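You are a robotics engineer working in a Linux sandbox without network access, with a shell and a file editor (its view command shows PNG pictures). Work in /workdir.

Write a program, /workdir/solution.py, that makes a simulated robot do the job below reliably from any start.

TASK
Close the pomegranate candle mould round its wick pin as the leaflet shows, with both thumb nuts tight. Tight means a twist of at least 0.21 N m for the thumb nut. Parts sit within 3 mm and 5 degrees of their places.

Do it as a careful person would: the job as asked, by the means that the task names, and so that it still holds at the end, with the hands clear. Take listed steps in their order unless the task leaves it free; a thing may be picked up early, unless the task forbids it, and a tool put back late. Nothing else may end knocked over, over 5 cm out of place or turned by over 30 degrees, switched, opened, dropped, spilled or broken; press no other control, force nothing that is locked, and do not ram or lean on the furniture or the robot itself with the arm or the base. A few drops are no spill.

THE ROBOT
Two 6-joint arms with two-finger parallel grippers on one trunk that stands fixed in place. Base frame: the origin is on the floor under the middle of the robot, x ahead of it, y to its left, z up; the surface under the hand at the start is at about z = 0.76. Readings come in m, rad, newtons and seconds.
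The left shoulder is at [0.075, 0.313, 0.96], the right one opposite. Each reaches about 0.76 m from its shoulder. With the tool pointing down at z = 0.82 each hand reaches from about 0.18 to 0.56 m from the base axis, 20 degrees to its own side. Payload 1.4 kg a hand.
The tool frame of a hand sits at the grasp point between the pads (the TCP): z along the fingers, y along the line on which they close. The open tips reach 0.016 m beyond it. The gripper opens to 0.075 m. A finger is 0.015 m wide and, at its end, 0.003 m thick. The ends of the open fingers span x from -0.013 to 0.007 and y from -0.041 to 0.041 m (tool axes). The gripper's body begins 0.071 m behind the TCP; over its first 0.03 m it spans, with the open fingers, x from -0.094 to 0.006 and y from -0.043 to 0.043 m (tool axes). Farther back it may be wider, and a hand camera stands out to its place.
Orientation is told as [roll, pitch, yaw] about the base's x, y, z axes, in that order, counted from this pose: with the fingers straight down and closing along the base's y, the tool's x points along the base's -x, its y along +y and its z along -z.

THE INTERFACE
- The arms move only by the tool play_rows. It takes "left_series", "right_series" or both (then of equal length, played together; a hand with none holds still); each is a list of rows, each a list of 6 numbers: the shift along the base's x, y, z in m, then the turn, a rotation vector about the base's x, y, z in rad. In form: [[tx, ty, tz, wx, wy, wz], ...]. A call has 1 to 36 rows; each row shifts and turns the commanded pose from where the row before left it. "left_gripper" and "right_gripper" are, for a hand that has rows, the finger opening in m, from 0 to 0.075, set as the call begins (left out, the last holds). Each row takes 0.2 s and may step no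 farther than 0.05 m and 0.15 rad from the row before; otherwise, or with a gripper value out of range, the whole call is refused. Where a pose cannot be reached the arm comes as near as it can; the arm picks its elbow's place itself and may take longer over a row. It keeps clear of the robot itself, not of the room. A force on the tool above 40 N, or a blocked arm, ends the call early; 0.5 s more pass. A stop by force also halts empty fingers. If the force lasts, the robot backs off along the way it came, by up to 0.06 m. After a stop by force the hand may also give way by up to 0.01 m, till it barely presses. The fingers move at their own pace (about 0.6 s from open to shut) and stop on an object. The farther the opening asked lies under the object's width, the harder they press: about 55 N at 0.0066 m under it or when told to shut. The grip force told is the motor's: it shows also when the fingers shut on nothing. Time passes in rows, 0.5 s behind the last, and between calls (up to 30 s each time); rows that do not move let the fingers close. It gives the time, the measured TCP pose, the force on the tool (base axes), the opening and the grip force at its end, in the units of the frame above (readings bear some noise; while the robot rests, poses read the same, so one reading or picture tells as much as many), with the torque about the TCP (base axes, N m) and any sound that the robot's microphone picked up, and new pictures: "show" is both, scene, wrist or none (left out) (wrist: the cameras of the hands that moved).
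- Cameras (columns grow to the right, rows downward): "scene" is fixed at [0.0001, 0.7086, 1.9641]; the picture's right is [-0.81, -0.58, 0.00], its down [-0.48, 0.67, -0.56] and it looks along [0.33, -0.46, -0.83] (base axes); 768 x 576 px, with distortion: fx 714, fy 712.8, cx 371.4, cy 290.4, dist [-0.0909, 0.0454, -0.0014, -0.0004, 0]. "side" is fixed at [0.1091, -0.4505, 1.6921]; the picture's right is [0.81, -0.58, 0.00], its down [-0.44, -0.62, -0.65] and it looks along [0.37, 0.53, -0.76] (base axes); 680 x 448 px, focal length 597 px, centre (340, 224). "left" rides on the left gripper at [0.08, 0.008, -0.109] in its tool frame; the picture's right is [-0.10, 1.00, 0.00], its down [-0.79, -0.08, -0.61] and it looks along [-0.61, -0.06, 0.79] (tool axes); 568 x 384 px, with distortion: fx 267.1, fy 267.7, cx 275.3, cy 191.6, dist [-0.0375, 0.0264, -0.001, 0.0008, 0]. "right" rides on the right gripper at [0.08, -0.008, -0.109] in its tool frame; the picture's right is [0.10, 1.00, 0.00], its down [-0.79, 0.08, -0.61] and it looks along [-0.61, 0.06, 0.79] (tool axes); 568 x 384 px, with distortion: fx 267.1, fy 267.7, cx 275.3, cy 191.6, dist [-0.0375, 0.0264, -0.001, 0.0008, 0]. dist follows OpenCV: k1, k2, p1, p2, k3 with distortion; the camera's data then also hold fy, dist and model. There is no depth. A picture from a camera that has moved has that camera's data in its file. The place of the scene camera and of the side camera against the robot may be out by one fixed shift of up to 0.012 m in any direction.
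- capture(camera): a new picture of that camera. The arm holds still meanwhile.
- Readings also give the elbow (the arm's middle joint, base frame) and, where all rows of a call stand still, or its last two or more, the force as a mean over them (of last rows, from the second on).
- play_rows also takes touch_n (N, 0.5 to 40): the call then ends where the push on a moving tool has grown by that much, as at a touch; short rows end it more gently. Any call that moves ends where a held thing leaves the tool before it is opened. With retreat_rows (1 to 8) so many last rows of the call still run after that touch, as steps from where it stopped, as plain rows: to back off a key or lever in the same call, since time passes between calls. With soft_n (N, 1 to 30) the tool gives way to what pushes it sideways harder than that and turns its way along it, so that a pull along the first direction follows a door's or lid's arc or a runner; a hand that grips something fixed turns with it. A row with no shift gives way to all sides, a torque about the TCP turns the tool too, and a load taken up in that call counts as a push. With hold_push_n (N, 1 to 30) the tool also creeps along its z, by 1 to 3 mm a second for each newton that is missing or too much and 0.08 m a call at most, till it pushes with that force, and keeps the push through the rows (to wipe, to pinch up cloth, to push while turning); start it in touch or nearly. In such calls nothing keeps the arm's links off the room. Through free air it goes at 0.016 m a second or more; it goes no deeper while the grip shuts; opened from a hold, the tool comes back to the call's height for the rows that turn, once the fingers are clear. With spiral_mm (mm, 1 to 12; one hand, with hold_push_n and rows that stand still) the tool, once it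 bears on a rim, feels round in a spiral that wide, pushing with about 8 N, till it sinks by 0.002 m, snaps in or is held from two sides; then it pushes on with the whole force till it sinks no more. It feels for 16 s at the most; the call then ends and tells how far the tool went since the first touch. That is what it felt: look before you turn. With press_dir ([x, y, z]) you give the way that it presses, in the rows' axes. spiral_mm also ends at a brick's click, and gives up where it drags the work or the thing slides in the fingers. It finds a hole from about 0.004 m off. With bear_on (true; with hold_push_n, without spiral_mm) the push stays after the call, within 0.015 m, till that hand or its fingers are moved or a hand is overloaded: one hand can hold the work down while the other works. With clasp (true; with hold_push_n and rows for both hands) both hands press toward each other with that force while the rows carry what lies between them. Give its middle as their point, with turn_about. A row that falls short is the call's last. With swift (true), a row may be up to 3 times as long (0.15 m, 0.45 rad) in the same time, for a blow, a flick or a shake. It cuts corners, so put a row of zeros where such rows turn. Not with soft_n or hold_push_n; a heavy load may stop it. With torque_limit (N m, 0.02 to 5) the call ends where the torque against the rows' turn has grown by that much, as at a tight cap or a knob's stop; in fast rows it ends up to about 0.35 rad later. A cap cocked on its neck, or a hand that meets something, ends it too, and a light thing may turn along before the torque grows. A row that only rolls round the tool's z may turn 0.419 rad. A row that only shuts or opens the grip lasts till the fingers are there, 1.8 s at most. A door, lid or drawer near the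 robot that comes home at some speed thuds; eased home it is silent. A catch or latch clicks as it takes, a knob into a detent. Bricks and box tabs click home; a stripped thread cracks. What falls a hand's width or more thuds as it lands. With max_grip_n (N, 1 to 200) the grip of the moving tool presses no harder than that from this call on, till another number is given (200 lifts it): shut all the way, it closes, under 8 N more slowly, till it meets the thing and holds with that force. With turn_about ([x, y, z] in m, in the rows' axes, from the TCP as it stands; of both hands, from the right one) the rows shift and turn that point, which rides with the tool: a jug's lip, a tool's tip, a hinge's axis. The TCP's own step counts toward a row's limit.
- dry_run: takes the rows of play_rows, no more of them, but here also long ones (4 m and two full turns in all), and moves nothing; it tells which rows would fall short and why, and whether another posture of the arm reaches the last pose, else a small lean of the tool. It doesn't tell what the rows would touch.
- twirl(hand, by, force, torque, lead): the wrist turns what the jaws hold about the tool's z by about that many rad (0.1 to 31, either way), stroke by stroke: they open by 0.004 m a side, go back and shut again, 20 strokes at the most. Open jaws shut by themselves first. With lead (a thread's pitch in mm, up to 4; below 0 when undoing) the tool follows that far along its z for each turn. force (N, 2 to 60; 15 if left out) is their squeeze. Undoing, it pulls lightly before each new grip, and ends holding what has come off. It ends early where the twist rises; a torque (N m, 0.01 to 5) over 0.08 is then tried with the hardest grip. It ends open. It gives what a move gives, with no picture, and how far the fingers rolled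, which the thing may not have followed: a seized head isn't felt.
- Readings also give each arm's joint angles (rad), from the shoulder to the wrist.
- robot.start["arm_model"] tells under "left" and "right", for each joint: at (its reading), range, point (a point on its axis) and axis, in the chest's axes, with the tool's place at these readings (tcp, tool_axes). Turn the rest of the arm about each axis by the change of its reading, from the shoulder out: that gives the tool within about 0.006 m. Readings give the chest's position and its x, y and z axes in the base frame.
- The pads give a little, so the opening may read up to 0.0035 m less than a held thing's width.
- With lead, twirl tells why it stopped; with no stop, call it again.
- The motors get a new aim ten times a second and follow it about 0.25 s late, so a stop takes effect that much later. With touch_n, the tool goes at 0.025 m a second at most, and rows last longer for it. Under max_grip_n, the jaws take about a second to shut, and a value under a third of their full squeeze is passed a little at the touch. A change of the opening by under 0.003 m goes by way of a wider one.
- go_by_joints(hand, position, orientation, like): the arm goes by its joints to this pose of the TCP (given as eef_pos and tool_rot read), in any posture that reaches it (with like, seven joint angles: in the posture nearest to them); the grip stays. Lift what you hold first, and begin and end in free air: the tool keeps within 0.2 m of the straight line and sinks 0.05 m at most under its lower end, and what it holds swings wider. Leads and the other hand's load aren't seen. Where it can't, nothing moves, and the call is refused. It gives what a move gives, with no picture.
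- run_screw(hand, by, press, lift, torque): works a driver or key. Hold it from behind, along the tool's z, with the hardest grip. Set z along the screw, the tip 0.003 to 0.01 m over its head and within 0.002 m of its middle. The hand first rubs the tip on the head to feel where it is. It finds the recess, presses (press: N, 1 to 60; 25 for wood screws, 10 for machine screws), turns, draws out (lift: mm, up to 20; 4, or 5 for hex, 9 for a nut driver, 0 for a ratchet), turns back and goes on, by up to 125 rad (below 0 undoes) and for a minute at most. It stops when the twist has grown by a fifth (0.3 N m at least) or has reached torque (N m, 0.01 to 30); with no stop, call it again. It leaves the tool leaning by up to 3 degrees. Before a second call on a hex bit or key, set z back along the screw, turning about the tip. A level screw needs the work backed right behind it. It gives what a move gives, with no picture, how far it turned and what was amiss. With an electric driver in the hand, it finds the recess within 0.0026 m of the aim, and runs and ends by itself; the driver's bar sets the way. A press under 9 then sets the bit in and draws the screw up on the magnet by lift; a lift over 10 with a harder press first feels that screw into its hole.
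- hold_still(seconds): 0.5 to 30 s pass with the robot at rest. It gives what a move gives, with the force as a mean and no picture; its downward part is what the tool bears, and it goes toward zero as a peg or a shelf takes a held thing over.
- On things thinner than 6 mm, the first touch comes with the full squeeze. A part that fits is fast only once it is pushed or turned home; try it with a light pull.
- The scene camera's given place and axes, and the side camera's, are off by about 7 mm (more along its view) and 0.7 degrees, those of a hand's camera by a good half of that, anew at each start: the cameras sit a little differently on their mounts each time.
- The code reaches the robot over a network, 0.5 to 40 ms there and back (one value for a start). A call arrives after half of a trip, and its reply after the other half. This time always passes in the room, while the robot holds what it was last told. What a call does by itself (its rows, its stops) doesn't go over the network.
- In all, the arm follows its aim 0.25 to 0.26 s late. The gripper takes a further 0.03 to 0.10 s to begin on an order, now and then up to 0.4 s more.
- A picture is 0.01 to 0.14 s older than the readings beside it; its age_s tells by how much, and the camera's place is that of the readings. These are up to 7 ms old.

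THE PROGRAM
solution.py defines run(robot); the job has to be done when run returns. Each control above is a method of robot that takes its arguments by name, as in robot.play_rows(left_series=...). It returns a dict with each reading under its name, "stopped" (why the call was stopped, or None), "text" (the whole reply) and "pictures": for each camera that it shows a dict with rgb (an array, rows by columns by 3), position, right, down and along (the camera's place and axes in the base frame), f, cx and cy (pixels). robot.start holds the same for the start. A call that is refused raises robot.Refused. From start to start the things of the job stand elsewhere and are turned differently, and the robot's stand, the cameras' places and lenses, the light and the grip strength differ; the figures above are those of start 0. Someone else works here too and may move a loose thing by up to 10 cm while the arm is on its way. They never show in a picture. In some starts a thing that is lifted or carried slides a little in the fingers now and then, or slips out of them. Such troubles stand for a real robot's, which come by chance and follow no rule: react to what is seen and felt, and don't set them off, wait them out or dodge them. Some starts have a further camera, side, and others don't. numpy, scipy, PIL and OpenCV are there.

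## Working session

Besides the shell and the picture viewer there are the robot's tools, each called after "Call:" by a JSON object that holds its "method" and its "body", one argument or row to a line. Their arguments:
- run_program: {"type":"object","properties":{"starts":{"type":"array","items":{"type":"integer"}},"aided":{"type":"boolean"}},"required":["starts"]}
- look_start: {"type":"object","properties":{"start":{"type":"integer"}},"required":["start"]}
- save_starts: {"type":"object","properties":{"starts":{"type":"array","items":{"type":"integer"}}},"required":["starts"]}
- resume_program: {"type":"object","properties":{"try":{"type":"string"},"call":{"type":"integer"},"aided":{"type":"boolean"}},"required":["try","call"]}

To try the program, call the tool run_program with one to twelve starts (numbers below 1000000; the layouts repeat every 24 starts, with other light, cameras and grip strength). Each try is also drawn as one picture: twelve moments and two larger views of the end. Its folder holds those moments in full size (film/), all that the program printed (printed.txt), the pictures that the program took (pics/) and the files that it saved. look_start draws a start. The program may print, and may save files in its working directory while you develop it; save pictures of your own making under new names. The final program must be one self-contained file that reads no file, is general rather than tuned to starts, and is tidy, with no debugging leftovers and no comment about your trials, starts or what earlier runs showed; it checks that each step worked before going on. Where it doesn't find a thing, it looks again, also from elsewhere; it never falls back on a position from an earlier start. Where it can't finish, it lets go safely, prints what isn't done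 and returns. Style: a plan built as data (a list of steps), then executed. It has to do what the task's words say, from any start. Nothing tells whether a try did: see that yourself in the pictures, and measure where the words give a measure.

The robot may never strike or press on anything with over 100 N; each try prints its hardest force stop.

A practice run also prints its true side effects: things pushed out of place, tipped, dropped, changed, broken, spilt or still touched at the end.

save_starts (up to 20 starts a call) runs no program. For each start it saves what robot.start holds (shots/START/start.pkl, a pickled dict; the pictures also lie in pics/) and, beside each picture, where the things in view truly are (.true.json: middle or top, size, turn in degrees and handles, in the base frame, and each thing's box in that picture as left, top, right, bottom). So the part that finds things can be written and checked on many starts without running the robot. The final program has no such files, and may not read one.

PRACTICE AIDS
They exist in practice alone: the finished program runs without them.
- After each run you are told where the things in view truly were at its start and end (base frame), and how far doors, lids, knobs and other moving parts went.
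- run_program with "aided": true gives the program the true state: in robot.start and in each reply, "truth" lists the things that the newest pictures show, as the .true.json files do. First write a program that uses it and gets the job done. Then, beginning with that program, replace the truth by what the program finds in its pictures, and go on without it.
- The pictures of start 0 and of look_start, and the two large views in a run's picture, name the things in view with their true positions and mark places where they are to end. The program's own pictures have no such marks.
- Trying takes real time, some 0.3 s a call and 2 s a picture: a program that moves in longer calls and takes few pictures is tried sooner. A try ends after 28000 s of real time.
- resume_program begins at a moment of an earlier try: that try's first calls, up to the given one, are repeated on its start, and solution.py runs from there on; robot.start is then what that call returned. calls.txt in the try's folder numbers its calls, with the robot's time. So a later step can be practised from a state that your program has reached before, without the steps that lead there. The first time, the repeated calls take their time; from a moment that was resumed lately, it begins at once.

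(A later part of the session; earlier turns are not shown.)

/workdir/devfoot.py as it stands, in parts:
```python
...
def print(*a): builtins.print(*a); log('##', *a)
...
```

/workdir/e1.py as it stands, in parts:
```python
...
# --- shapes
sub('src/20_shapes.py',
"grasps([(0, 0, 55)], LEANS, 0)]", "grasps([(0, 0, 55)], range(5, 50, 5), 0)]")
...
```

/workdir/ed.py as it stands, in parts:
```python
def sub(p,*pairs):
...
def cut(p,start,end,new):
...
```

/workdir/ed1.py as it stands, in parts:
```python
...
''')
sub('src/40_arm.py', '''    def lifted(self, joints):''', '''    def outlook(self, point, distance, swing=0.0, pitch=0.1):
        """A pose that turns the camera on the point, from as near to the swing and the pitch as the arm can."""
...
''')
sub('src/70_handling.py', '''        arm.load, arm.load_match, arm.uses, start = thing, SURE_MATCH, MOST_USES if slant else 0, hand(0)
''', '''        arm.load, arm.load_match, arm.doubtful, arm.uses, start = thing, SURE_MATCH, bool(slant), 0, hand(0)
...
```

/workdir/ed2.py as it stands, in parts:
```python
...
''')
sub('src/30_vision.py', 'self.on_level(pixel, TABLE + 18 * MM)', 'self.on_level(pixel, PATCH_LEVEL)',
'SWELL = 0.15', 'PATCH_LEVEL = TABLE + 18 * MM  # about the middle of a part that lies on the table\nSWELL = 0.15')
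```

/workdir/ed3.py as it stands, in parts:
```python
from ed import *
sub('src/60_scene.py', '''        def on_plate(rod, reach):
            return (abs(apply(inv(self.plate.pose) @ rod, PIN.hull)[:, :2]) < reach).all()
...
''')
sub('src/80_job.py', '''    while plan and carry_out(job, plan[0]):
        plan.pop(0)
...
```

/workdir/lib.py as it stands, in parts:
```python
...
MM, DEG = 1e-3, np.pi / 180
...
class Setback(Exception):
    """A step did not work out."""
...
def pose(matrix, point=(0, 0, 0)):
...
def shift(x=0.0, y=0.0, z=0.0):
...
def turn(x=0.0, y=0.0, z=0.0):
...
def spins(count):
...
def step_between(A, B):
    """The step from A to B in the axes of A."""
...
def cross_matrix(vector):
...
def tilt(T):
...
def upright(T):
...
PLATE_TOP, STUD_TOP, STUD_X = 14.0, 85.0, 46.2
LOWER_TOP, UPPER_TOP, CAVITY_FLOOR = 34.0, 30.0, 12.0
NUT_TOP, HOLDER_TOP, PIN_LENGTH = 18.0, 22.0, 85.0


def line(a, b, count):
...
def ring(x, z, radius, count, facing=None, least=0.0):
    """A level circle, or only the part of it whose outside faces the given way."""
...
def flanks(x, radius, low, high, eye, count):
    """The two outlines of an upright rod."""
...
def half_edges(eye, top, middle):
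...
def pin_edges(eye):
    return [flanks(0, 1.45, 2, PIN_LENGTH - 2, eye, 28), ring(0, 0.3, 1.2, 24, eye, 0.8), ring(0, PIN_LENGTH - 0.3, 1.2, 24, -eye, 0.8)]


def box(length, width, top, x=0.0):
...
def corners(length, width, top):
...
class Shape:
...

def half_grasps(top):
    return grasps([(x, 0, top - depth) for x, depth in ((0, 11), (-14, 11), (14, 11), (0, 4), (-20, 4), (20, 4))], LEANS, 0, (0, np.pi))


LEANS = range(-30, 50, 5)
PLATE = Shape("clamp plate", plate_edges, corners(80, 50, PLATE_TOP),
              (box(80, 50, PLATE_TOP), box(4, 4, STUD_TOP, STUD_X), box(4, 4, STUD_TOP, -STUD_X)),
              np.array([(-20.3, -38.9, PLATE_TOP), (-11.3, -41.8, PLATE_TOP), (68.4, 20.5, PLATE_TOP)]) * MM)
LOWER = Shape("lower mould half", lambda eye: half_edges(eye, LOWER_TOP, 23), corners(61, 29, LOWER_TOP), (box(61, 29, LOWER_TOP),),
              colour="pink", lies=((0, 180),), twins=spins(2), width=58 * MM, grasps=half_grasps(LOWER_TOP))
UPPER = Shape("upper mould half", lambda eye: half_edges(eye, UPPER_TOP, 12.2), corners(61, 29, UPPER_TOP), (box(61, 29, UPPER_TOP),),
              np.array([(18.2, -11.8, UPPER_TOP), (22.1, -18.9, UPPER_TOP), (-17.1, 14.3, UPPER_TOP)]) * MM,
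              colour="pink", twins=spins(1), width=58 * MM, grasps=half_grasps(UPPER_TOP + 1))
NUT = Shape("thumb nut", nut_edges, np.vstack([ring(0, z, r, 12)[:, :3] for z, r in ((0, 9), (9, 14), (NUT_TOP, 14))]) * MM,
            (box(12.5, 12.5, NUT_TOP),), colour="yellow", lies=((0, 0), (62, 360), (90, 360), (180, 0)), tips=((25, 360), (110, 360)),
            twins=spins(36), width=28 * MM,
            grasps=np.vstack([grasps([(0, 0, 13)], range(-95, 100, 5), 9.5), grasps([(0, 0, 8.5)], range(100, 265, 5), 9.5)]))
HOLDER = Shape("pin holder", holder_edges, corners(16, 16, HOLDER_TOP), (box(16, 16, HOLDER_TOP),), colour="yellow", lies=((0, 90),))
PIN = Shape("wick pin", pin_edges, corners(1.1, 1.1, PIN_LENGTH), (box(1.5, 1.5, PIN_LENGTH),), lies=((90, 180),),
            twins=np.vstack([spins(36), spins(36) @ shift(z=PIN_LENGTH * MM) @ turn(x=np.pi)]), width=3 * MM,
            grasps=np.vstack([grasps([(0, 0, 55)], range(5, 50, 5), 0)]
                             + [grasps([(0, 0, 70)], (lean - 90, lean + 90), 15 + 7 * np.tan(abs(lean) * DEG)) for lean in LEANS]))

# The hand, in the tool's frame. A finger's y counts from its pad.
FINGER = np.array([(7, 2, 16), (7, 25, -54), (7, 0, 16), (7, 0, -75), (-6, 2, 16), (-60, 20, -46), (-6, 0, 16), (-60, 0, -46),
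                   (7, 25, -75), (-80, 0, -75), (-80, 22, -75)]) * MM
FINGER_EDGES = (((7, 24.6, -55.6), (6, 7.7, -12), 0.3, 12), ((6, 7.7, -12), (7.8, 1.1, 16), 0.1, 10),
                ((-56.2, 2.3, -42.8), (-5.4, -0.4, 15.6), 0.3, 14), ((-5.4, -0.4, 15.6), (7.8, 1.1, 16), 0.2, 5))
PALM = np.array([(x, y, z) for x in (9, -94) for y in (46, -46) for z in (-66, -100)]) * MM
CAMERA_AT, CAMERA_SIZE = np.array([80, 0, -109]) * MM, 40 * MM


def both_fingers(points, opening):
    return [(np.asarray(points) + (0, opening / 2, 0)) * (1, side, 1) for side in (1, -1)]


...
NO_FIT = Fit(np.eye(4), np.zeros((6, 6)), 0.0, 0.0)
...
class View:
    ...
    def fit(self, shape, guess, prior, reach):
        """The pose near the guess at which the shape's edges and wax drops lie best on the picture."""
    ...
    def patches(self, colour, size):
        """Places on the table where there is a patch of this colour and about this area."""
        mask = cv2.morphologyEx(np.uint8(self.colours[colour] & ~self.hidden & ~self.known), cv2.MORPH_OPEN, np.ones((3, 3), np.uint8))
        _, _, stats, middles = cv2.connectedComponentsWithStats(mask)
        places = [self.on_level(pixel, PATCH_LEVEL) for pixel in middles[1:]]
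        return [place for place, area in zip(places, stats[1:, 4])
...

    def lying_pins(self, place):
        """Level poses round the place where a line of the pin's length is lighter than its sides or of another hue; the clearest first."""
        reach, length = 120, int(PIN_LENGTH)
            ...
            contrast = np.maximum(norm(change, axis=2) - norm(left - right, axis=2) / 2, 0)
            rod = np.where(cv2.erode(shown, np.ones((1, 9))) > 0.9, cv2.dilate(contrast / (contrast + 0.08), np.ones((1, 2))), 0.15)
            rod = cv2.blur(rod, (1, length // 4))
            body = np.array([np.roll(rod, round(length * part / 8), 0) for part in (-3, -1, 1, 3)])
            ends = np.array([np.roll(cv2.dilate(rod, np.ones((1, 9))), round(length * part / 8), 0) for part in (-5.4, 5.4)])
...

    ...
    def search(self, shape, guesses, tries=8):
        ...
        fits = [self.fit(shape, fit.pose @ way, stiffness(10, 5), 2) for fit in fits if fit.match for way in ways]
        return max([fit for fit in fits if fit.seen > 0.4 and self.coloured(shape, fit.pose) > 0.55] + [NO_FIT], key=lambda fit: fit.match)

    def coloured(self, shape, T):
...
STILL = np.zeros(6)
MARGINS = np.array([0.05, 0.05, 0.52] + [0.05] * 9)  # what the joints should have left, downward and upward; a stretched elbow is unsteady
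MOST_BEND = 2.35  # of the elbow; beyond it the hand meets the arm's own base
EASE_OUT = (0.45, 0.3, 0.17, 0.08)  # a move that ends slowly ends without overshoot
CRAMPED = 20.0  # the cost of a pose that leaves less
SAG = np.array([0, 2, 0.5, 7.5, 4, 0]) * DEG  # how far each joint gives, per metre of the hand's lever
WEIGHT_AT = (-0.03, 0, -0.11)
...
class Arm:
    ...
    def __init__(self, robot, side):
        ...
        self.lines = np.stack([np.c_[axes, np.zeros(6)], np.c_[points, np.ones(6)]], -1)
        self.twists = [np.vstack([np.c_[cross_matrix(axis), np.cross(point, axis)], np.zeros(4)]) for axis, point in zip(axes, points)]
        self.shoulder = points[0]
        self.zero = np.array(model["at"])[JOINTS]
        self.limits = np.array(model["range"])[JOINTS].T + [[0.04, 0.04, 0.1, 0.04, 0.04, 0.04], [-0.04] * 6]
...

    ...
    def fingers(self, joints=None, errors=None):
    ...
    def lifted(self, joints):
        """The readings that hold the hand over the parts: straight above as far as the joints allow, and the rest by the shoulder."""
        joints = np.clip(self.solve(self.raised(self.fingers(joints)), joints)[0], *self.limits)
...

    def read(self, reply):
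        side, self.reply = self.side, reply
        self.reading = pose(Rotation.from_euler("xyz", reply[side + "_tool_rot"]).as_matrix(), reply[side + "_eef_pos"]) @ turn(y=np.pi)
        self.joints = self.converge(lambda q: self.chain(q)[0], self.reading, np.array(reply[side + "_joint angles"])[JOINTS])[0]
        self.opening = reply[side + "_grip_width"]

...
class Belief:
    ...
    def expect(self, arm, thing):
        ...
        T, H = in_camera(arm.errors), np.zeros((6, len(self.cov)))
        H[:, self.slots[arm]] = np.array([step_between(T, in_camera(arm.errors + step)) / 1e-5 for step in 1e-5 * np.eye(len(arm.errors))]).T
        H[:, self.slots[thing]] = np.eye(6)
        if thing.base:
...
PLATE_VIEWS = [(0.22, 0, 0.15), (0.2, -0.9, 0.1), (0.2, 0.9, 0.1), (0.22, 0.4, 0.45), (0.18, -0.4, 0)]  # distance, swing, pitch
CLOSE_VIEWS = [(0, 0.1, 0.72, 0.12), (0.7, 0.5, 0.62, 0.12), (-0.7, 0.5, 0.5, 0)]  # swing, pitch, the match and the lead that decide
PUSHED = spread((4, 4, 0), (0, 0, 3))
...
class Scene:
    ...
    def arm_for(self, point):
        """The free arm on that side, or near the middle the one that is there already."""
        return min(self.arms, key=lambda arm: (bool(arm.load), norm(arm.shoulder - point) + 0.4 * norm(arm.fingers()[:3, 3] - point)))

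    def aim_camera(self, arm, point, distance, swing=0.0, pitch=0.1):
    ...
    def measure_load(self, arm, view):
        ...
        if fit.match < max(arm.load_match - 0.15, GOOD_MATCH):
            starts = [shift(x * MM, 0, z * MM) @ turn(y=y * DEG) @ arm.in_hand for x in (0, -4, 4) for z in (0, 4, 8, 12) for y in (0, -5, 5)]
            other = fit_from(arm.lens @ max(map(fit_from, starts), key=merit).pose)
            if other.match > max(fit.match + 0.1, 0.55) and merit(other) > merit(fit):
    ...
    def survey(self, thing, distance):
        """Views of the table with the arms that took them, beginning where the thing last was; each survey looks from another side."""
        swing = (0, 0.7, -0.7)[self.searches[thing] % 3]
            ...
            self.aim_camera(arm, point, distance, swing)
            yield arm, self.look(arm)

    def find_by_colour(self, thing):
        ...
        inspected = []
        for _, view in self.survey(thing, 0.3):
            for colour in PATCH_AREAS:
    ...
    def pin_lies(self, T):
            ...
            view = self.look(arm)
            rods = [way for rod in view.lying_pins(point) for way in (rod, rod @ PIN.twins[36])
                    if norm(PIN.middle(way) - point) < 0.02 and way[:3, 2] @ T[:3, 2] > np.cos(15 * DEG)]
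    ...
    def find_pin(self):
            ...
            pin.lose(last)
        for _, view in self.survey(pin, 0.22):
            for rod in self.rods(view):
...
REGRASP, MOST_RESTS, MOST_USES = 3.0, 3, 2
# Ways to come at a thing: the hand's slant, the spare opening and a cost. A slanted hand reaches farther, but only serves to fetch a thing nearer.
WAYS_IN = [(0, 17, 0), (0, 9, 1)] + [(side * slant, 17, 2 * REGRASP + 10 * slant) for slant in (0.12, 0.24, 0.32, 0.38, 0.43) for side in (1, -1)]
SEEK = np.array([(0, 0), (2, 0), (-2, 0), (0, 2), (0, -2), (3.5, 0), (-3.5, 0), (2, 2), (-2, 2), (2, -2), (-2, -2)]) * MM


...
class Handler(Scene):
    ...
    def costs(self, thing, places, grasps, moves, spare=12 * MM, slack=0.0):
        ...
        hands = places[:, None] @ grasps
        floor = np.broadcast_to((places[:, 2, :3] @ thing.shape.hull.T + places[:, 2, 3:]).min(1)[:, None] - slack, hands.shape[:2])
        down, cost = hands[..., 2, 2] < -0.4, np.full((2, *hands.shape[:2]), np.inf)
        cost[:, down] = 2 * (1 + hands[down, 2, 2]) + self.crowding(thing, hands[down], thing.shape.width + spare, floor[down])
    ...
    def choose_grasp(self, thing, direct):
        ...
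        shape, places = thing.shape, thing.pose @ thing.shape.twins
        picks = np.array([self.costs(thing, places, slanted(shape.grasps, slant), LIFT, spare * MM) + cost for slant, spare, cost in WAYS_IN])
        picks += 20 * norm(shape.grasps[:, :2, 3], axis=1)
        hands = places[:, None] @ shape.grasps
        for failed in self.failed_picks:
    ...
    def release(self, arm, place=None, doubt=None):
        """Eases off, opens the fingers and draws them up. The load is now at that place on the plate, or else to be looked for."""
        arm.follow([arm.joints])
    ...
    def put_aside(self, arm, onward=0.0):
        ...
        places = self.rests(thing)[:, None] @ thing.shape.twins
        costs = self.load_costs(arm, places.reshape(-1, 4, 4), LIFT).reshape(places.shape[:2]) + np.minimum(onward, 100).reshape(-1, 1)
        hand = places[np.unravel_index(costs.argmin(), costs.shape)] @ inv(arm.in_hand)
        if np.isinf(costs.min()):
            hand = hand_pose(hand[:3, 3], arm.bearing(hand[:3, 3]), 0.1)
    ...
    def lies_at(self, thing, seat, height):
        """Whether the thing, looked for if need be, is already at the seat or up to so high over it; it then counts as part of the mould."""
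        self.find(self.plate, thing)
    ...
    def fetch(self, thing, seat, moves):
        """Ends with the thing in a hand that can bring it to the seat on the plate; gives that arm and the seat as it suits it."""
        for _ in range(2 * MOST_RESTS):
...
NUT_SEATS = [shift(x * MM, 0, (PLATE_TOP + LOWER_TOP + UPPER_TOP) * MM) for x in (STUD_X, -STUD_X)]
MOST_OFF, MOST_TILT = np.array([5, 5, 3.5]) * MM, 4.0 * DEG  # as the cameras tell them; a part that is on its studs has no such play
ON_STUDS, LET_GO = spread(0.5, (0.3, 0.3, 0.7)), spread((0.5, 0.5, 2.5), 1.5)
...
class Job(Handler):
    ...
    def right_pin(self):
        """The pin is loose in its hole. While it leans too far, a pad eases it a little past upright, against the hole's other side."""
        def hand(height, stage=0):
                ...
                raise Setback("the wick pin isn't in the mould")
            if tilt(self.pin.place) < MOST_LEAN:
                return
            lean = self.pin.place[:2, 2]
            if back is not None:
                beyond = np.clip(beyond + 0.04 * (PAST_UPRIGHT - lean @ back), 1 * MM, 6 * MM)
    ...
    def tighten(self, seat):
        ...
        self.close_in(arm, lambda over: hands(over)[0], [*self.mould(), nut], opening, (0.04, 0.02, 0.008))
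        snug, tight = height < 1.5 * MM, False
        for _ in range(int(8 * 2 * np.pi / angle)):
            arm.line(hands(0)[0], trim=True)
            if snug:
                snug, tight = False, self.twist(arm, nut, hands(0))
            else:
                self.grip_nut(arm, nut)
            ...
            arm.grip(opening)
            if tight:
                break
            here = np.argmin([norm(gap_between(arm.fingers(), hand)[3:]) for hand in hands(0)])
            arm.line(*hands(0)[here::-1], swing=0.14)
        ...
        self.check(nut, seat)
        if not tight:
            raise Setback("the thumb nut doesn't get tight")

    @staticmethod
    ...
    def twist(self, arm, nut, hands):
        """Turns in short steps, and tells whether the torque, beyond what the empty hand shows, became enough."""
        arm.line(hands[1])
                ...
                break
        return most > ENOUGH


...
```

```bash
cd /workdir; cat > ed4.py <<'E'
from ed import *
sub('src/20_shapes.py',
'''    return [flanks(0, 1.45, 2, PIN_LENGTH - 2, eye, 28), ring(0, 0.3, 1.2, 24, eye, 0.8), ring(0, PIN_LENGTH - 0.3, 1.2, 24, -eye, 0.8)]
''','''    return [flanks(0, 1.45, 2, PIN_LENGTH - 2, eye, 28), ring(0, 0.3, 1.2, 24, eye, 0.8),
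            ring(0, PIN_LENGTH - 0.3, 1.2, 24, -eye, 0.8)]
''')
cut('src/20_shapes.py', 'def half_grasps(top):', '# The hand, in the tool', '''def half_grasps(top):
    places = [(x, 0, top - depth) for x, depth in ((0, 11), (-14, 11), (14, 11), (0, 4), (-20, 4), (20, 4))]
    return grasps(places, LEANS, 0, (0, np.pi))


def pin_grasps():
    """Grasps for the pin as it stands, and with the very tips as it lies."""
    lying = [grasps([(0, 0, 70)], (lean - 90, lean + 90), 15 + 7 * np.tan(abs(lean) * DEG)) for lean in LEANS]
    return np.vstack([grasps([(0, 0, 55)], range(5, 50, 5), 0), *lying])


LEANS = range(-30, 50, 5)
PLATE = Shape("clamp plate", plate_edges,
              hull=corners(80, 50, PLATE_TOP),
              boxes=(box(80, 50, PLATE_TOP), box(4, 4, STUD_TOP, STUD_X), box(4, 4, STUD_TOP, -STUD_X)),
              drops=np.array([(-20.3, -38.9, PLATE_TOP), (-11.3, -41.8, PLATE_TOP), (68.4, 20.5, PLATE_TOP)]) * MM)
LOWER = Shape("lower mould half", lambda eye: half_edges(eye, LOWER_TOP, 23),
              hull=corners(61, 29, LOWER_TOP), boxes=(box(61, 29, LOWER_TOP),), colour="pink",
              lies=((0, 180),), twins=spins(2), width=58 * MM, grasps=half_grasps(LOWER_TOP))
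UPPER = Shape("upper mould half", lambda eye: half_edges(eye, UPPER_TOP, 12.2),
              hull=corners(61, 29, UPPER_TOP), boxes=(box(61, 29, UPPER_TOP),), colour="pink",
              drops=np.array([(18.2, -11.8, UPPER_TOP), (22.1, -18.9, UPPER_TOP), (-17.1, 14.3, UPPER_TOP)]) * MM,
              twins=spins(1), width=58 * MM, grasps=half_grasps(UPPER_TOP + 1))
NUT = Shape("thumb nut", nut_edges,
            hull=np.vstack([ring(0, z, r, 12)[:, :3] for z, r in ((0, 9), (9, 14), (NUT_TOP, 14))]) * MM,
            boxes=(box(12.5, 12.5, NUT_TOP),), colour="yellow",
            lies=((0, 0), (62, 360), (90, 360), (180, 0)), tips=((25, 360), (110, 360)), twins=spins(36), width=28 * MM,
            grasps=np.vstack([grasps([(0, 0, 13)], range(-95, 100, 5), 9.5), grasps([(0, 0, 8.5)], range(100, 265, 5), 9.5)]))
HOLDER = Shape("pin holder", holder_edges,
               hull=corners(16, 16, HOLDER_TOP), boxes=(box(16, 16, HOLDER_TOP),), colour="yellow", lies=((0, 90),))
PIN = Shape("wick pin", pin_edges,
            hull=corners(1.1, 1.1, PIN_LENGTH), boxes=(box(1.5, 1.5, PIN_LENGTH),), lies=((90, 180),),
            twins=np.vstack([spins(36), spins(36) @ END_OVER_END]), width=3 * MM, grasps=pin_grasps())

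''')
sub('src/20_shapes.py', '''NUT_TOP, HOLDER_TOP, PIN_LENGTH = 18.0, 22.0, 85.0
''', '''NUT_TOP, HOLDER_TOP, PIN_LENGTH = 18.0, 22.0, 85.0
END_OVER_END = shift(z=PIN_LENGTH * MM) @ turn(x=np.pi)
''')
sub('src/30_vision.py',
'''        mask = cv2.morphologyEx(np.uint8(self.colours[colour] & ~self.hidden & ~self.known), cv2.MORPH_OPEN, np.ones((3, 3), np.uint8))
        _, _, stats, middles = cv2.connectedComponentsWithStats(mask)
''','''        mask = np.uint8(self.colours[colour] & ~self.hidden & ~self.known)
        _, _, stats, middles = cv2.connectedComponentsWithStats(cv2.morphologyEx(mask, cv2.MORPH_OPEN, np.ones((3, 3), np.uint8)))
''',
'''"""Level poses round the place where a line of the pin's length is lighter than its sides or of another hue; the clearest first."""''',
'''"""Level poses round the place, the clearest first, where a line of the pin's length is lighter or of another hue."""''',
'''            rod = np.where(cv2.erode(shown, np.ones((1, 9))) > 0.9, cv2.dilate(contrast / (contrast + 0.08), np.ones((1, 2))), 0.15)
            rod = cv2.blur(rod, (1, length // 4))
''','''            rod = cv2.dilate(contrast / (contrast + 0.08), np.ones((1, 2)))
            rod = cv2.blur(np.where(cv2.erode(shown, np.ones((1, 9))) > 0.9, rod, 0.15), (1, length // 4))
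''',
'''        return max([fit for fit in fits if fit.seen > 0.4 and self.coloured(shape, fit.pose) > 0.55] + [NO_FIT], key=lambda fit: fit.match)
''','''        fits = [fit for fit in fits if fit.seen > 0.4 and self.coloured(shape, fit.pose) > 0.55]
        return max(fits, key=lambda fit: fit.match, default=NO_FIT)
''')
sub('src/40_arm.py',
'''MARGINS = np.array([0.05, 0.05, 0.52] + [0.05] * 9)  # what the joints should have left, downward and upward; a stretched elbow is unsteady
MOST_BEND = 2.35  # of the elbow; beyond it the hand meets the arm's own base
EASE_OUT = (0.45, 0.3, 0.17, 0.08)  # a move that ends slowly ends without overshoot
CRAMPED = 20.0  # the cost of a pose that leaves less
''','''MARGINS = np.array([0.05, 0.05, 0.52] + [0.05] * 9)  # room that the joints should keep each way; a stretched elbow is unsteady
CRAMPED = 20.0  # the cost of a pose that leaves less
MOST_BEND = 2.35  # of the elbow; beyond it the hand meets the arm's own base
EASE_OUT = (0.45, 0.3, 0.17, 0.08)  # a move that ends slowly ends without overshoot
''',
'''        self.twists = [np.vstack([np.c_[cross_matrix(axis), np.cross(point, axis)], np.zeros(4)]) for axis, point in zip(axes, points)]
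''','''        self.twists = [np.vstack([np.c_[cross_matrix(axis), np.cross(point, axis)], np.zeros(4)])
                       for axis, point in zip(axes, points)]
''',
'''"""The readings that hold the hand over the parts: straight above as far as the joints allow, and the rest by the shoulder."""''',
'''"""The readings that hold the hand over the parts: straight above as far as the joints allow, then by the shoulder."""''',
'''        self.reading = pose(Rotation.from_euler("xyz", reply[side + "_tool_rot"]).as_matrix(), reply[side + "_eef_pos"]) @ turn(y=np.pi)
''','''        turned = Rotation.from_euler("xyz", reply[side + "_tool_rot"]).as_matrix()
        self.reading = pose(turned, reply[side + "_eef_pos"]) @ turn(y=np.pi)
''')
sub('src/50_belief.py',
'''        H[:, self.slots[arm]] = np.array([step_between(T, in_camera(arm.errors + step)) / 1e-5 for step in 1e-5 * np.eye(len(arm.errors))]).T
''','''        for column, step in zip(self.slots[arm], 1e-5 * np.eye(len(arm.errors))):
            H[:, column] = step_between(T, in_camera(arm.errors + step)) / 1e-5
''')
sub('src/60_scene.py',
'''(-0.7, 0.5, 0.5, 0)]  # swing, pitch, the match and the lead that decide''', '''(-0.7, 0.5, 0.5, 0)]  # swing, pitch, match and lead needed''',
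'''        return min(self.arms, key=lambda arm: (bool(arm.load), norm(arm.shoulder - point) + 0.4 * norm(arm.fingers()[:3, 3] - point)))
''','''        def rank(arm):
            return bool(arm.load), norm(arm.shoulder - point) + 0.4 * norm(arm.fingers()[:3, 3] - point)
        return min(self.arms, key=rank)
''',
'''            starts = [shift(x * MM, 0, z * MM) @ turn(y=y * DEG) @ arm.in_hand for x in (0, -4, 4) for z in (0, 4, 8, 12) for y in (0, -5, 5)]
''','''            slides = product((0, -4, 4), (0, 4, 8, 12), (0, -5, 5))
            starts = [shift(x * MM, 0, z * MM) @ turn(y=y * DEG) @ arm.in_hand for x, z, y in slides]
''',
'''"""Views of the table with the arms that took them, beginning where the thing last was; each survey looks from another side."""''',
'''"""Views of the table, beginning where the thing last was; each survey looks from another side."""''',
'yield arm, self.look(arm)', 'yield self.look(arm)',
'for _, view in self.survey(thing, 0.3):', 'for view in self.survey(thing, 0.3):',
'for _, view in self.survey(pin, 0.22):', 'for view in self.survey(pin, 0.22):',
'rod @ PIN.twins[36]', 'rod @ END_OVER_END')
sub('src/70_handling.py',
'''# Ways to come at a thing: the hand's slant, the spare opening and a cost. A slanted hand reaches farther, but only serves to fetch a thing nearer.
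WAYS_IN = [(0, 17, 0), (0, 9, 1)] + [(side * slant, 17, 2 * REGRASP + 10 * slant) for slant in (0.12, 0.24, 0.32, 0.38, 0.43) for side in (1, -1)]
SEEK = np.array([(0, 0), (2, 0), (-2, 0), (0, 2), (0, -2), (3.5, 0), (-3.5, 0), (2, 2), (-2, 2), (2, -2), (-2, -2)]) * MM
''','''SLANTS = (0.12, 0.24, 0.32, 0.38, 0.43)  # a slanted hand reaches farther, but only serves to fetch a thing nearer
# Ways to come at a thing: the hand's slant, the spare opening and a cost.
WAYS_IN = [(0, 17, 0), (0, 9, 1)] + [(side * slant, 17, 2 * REGRASP + 10 * slant) for slant in SLANTS for side in (1, -1)]
# Where to feel for a hole, from where it should be.
SEEK = np.array([(0, 0), (2, 0), (-2, 0), (0, 2), (0, -2), (3.5, 0), (-3.5, 0), (2, 2), (-2, 2), (2, -2), (-2, -2)]) * MM
''',
'''        floor = np.broadcast_to((places[:, 2, :3] @ thing.shape.hull.T + places[:, 2, 3:]).min(1)[:, None] - slack, hands.shape[:2])
''','''        lowest = (places[:, 2, :3] @ thing.shape.hull.T + places[:, 2, 3:]).min(1)
        floor = np.broadcast_to(lowest[:, None] - slack, hands.shape[:2])
''',
'''        picks = np.array([self.costs(thing, places, slanted(shape.grasps, slant), LIFT, spare * MM) + cost for slant, spare, cost in WAYS_IN])
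''','''        picks = np.array([self.costs(thing, places, slanted(shape.grasps, slant), LIFT, spare * MM) + cost
                          for slant, spare, cost in WAYS_IN])
''',
'''"""Eases off, opens the fingers and draws them up. The load is now at that place on the plate, or else to be looked for."""''',
'''"""Eases off, opens the fingers and lifts them. The load is now at that place on the plate, or has to be looked for."""''',
'''        costs = self.load_costs(arm, places.reshape(-1, 4, 4), LIFT).reshape(places.shape[:2]) + np.minimum(onward, 100).reshape(-1, 1)
''','''        costs = self.load_costs(arm, places.reshape(-1, 4, 4), LIFT).reshape(places.shape[:2])
        costs += np.minimum(onward, 100).reshape(-1, 1)
''',
'''"""Whether the thing, looked for if need be, is already at the seat or up to so high over it; it then counts as part of the mould."""''',
'''"""Whether the thing is already at the seat, or up to so high over it; it then counts as part of the mould."""''',
'''"""Ends with the thing in a hand that can bring it to the seat on the plate; gives that arm and the seat as it suits it."""''',
'''"""Ends with the thing in a hand that can bring it to the seat; gives that arm, and the seat turned to suit it."""''')
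sub('src/80_job.py',
'''  # as the cameras tell them; a part that is on its studs has no such play''', '''  # for the cameras; a part on its studs has less play''',
'''"""The pin is loose in its hole. While it leans too far, a pad eases it a little past upright, against the hole's other side."""''',
'''"""The pin is loose in its hole. While it leans too far, a pad eases it a little past upright."""''')
E
PYTHONPATH=. python3 ed4.py; sh build.sh; awk 'length>130{print NR": "$0}' lib.py; wc lib.py; cat src_v6/[0-9]*.py > /tmp/old_lib.py; python3 - <<'E'
import sys; sys.path[:0]=['/workdir','/tmp']
import lib, old_lib, numpy as np
for n in 'PLATE LOWER UPPER NUT HOLDER PIN'.split():
    a,b=getattr(lib,n),getattr(old_lib,n)
    print(n, all(np.array_equal(np.asarray(getattr(a,f),dtype=object),np.asarray(getattr(b,f),dtype=object)) for f in 'hull boxes drops colour lies tips twins grasps width'.split()))
E
grep -n -i "start\b\|trial\|run 0\|debug\|truth\|open(" lib.py | cut -c1-140
```

```text
 1675 10655 85843 lib.py
PLATE True
LOWER True
UPPER True
NUT True
HOLDER True
PIN True
315:        start = apply(inv(T), eye)
316:        near, far = np.sort((ends[:, None] - start) / (apply(inv(T), points) - start + 1e-9), 0)
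555:        model = robot.start["arm_model"][side]
556:        chest = pose(np.array(robot.start["chest axes"]).T, robot.start["chest position"])
570:        self.read(robot.start)
572:        self.lens = inv(self.chain(self.joints)[0]) @ View(robot.start["pictures"][side]).camera
914:        def fit_from(start):
915:            return view.fit(arm.load.shape, inv(arm.lens) @ start, prior, 8)
946:        fits = [view.fit(shape, start, prior, 6) for start in (T, view.slide(shape, T)[1])]
1312:        arm.load, arm.load_match, arm.doubtful, arm.uses, start = thing, SURE_MATCH, bool(slant), 0, hand(0)
1316:        arm.line(shift(z=0.025) @ start, pace=0.005)
1646:        Step("start the first thumb nut", job.start_nut, first),
1647:        Step("start the second thumb nut", job.start_nut, second),
```

```bash
cd /workdir; cat > ed5.py <<'E'
from ed import *
sub('src/80_job.py',
'''        snug, tight = height < 1.5 * MM, False
''','''        snug, torque = height < 1.5 * MM, 0.0
''',
'''                snug, tight = False, self.twist(arm, nut, hands(0))
''','''                snug, torque = False, self.twist(arm, nut, hands(0))
''',
'''            if tight:
                break
''','''            if torque > ENOUGH:
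                break
''',
'''        if not tight:
            raise Setback("the thumb nut doesn't get tight")
''','''        if torque <= ENOUGH:
            raise Setback("the thumb nut doesn't get tight")
        print(f"The thumb nut holds against {torque:.2f} N m.")
''',
'''"""Turns in short steps, and tells whether the torque, beyond what the empty hand shows, became enough."""''',
'''"""Turns in short steps till the nut is tight, and gives the most torque beyond what the empty hand shows."""''',
'''        return most > ENOUGH
''','''        return most
''',
'''            if tilt(self.pin.place) < MOST_LEAN:
                return
''','''            if tilt(self.pin.place) < MOST_LEAN:
                print(f"The wick pin stands within {tilt(self.pin.place) / DEG:.1f} degrees of upright.")
                return
''')
E
PYTHONPATH=. python3 ed5.py; sh build.sh; cp lib.py solution.py; python3 -c "import solution"; rm -rf src_v7; cp -r src src_v7; md5sum solution.py
```

```text
755b448e4c9bacb119b1aed76ac3163c  solution.py
```

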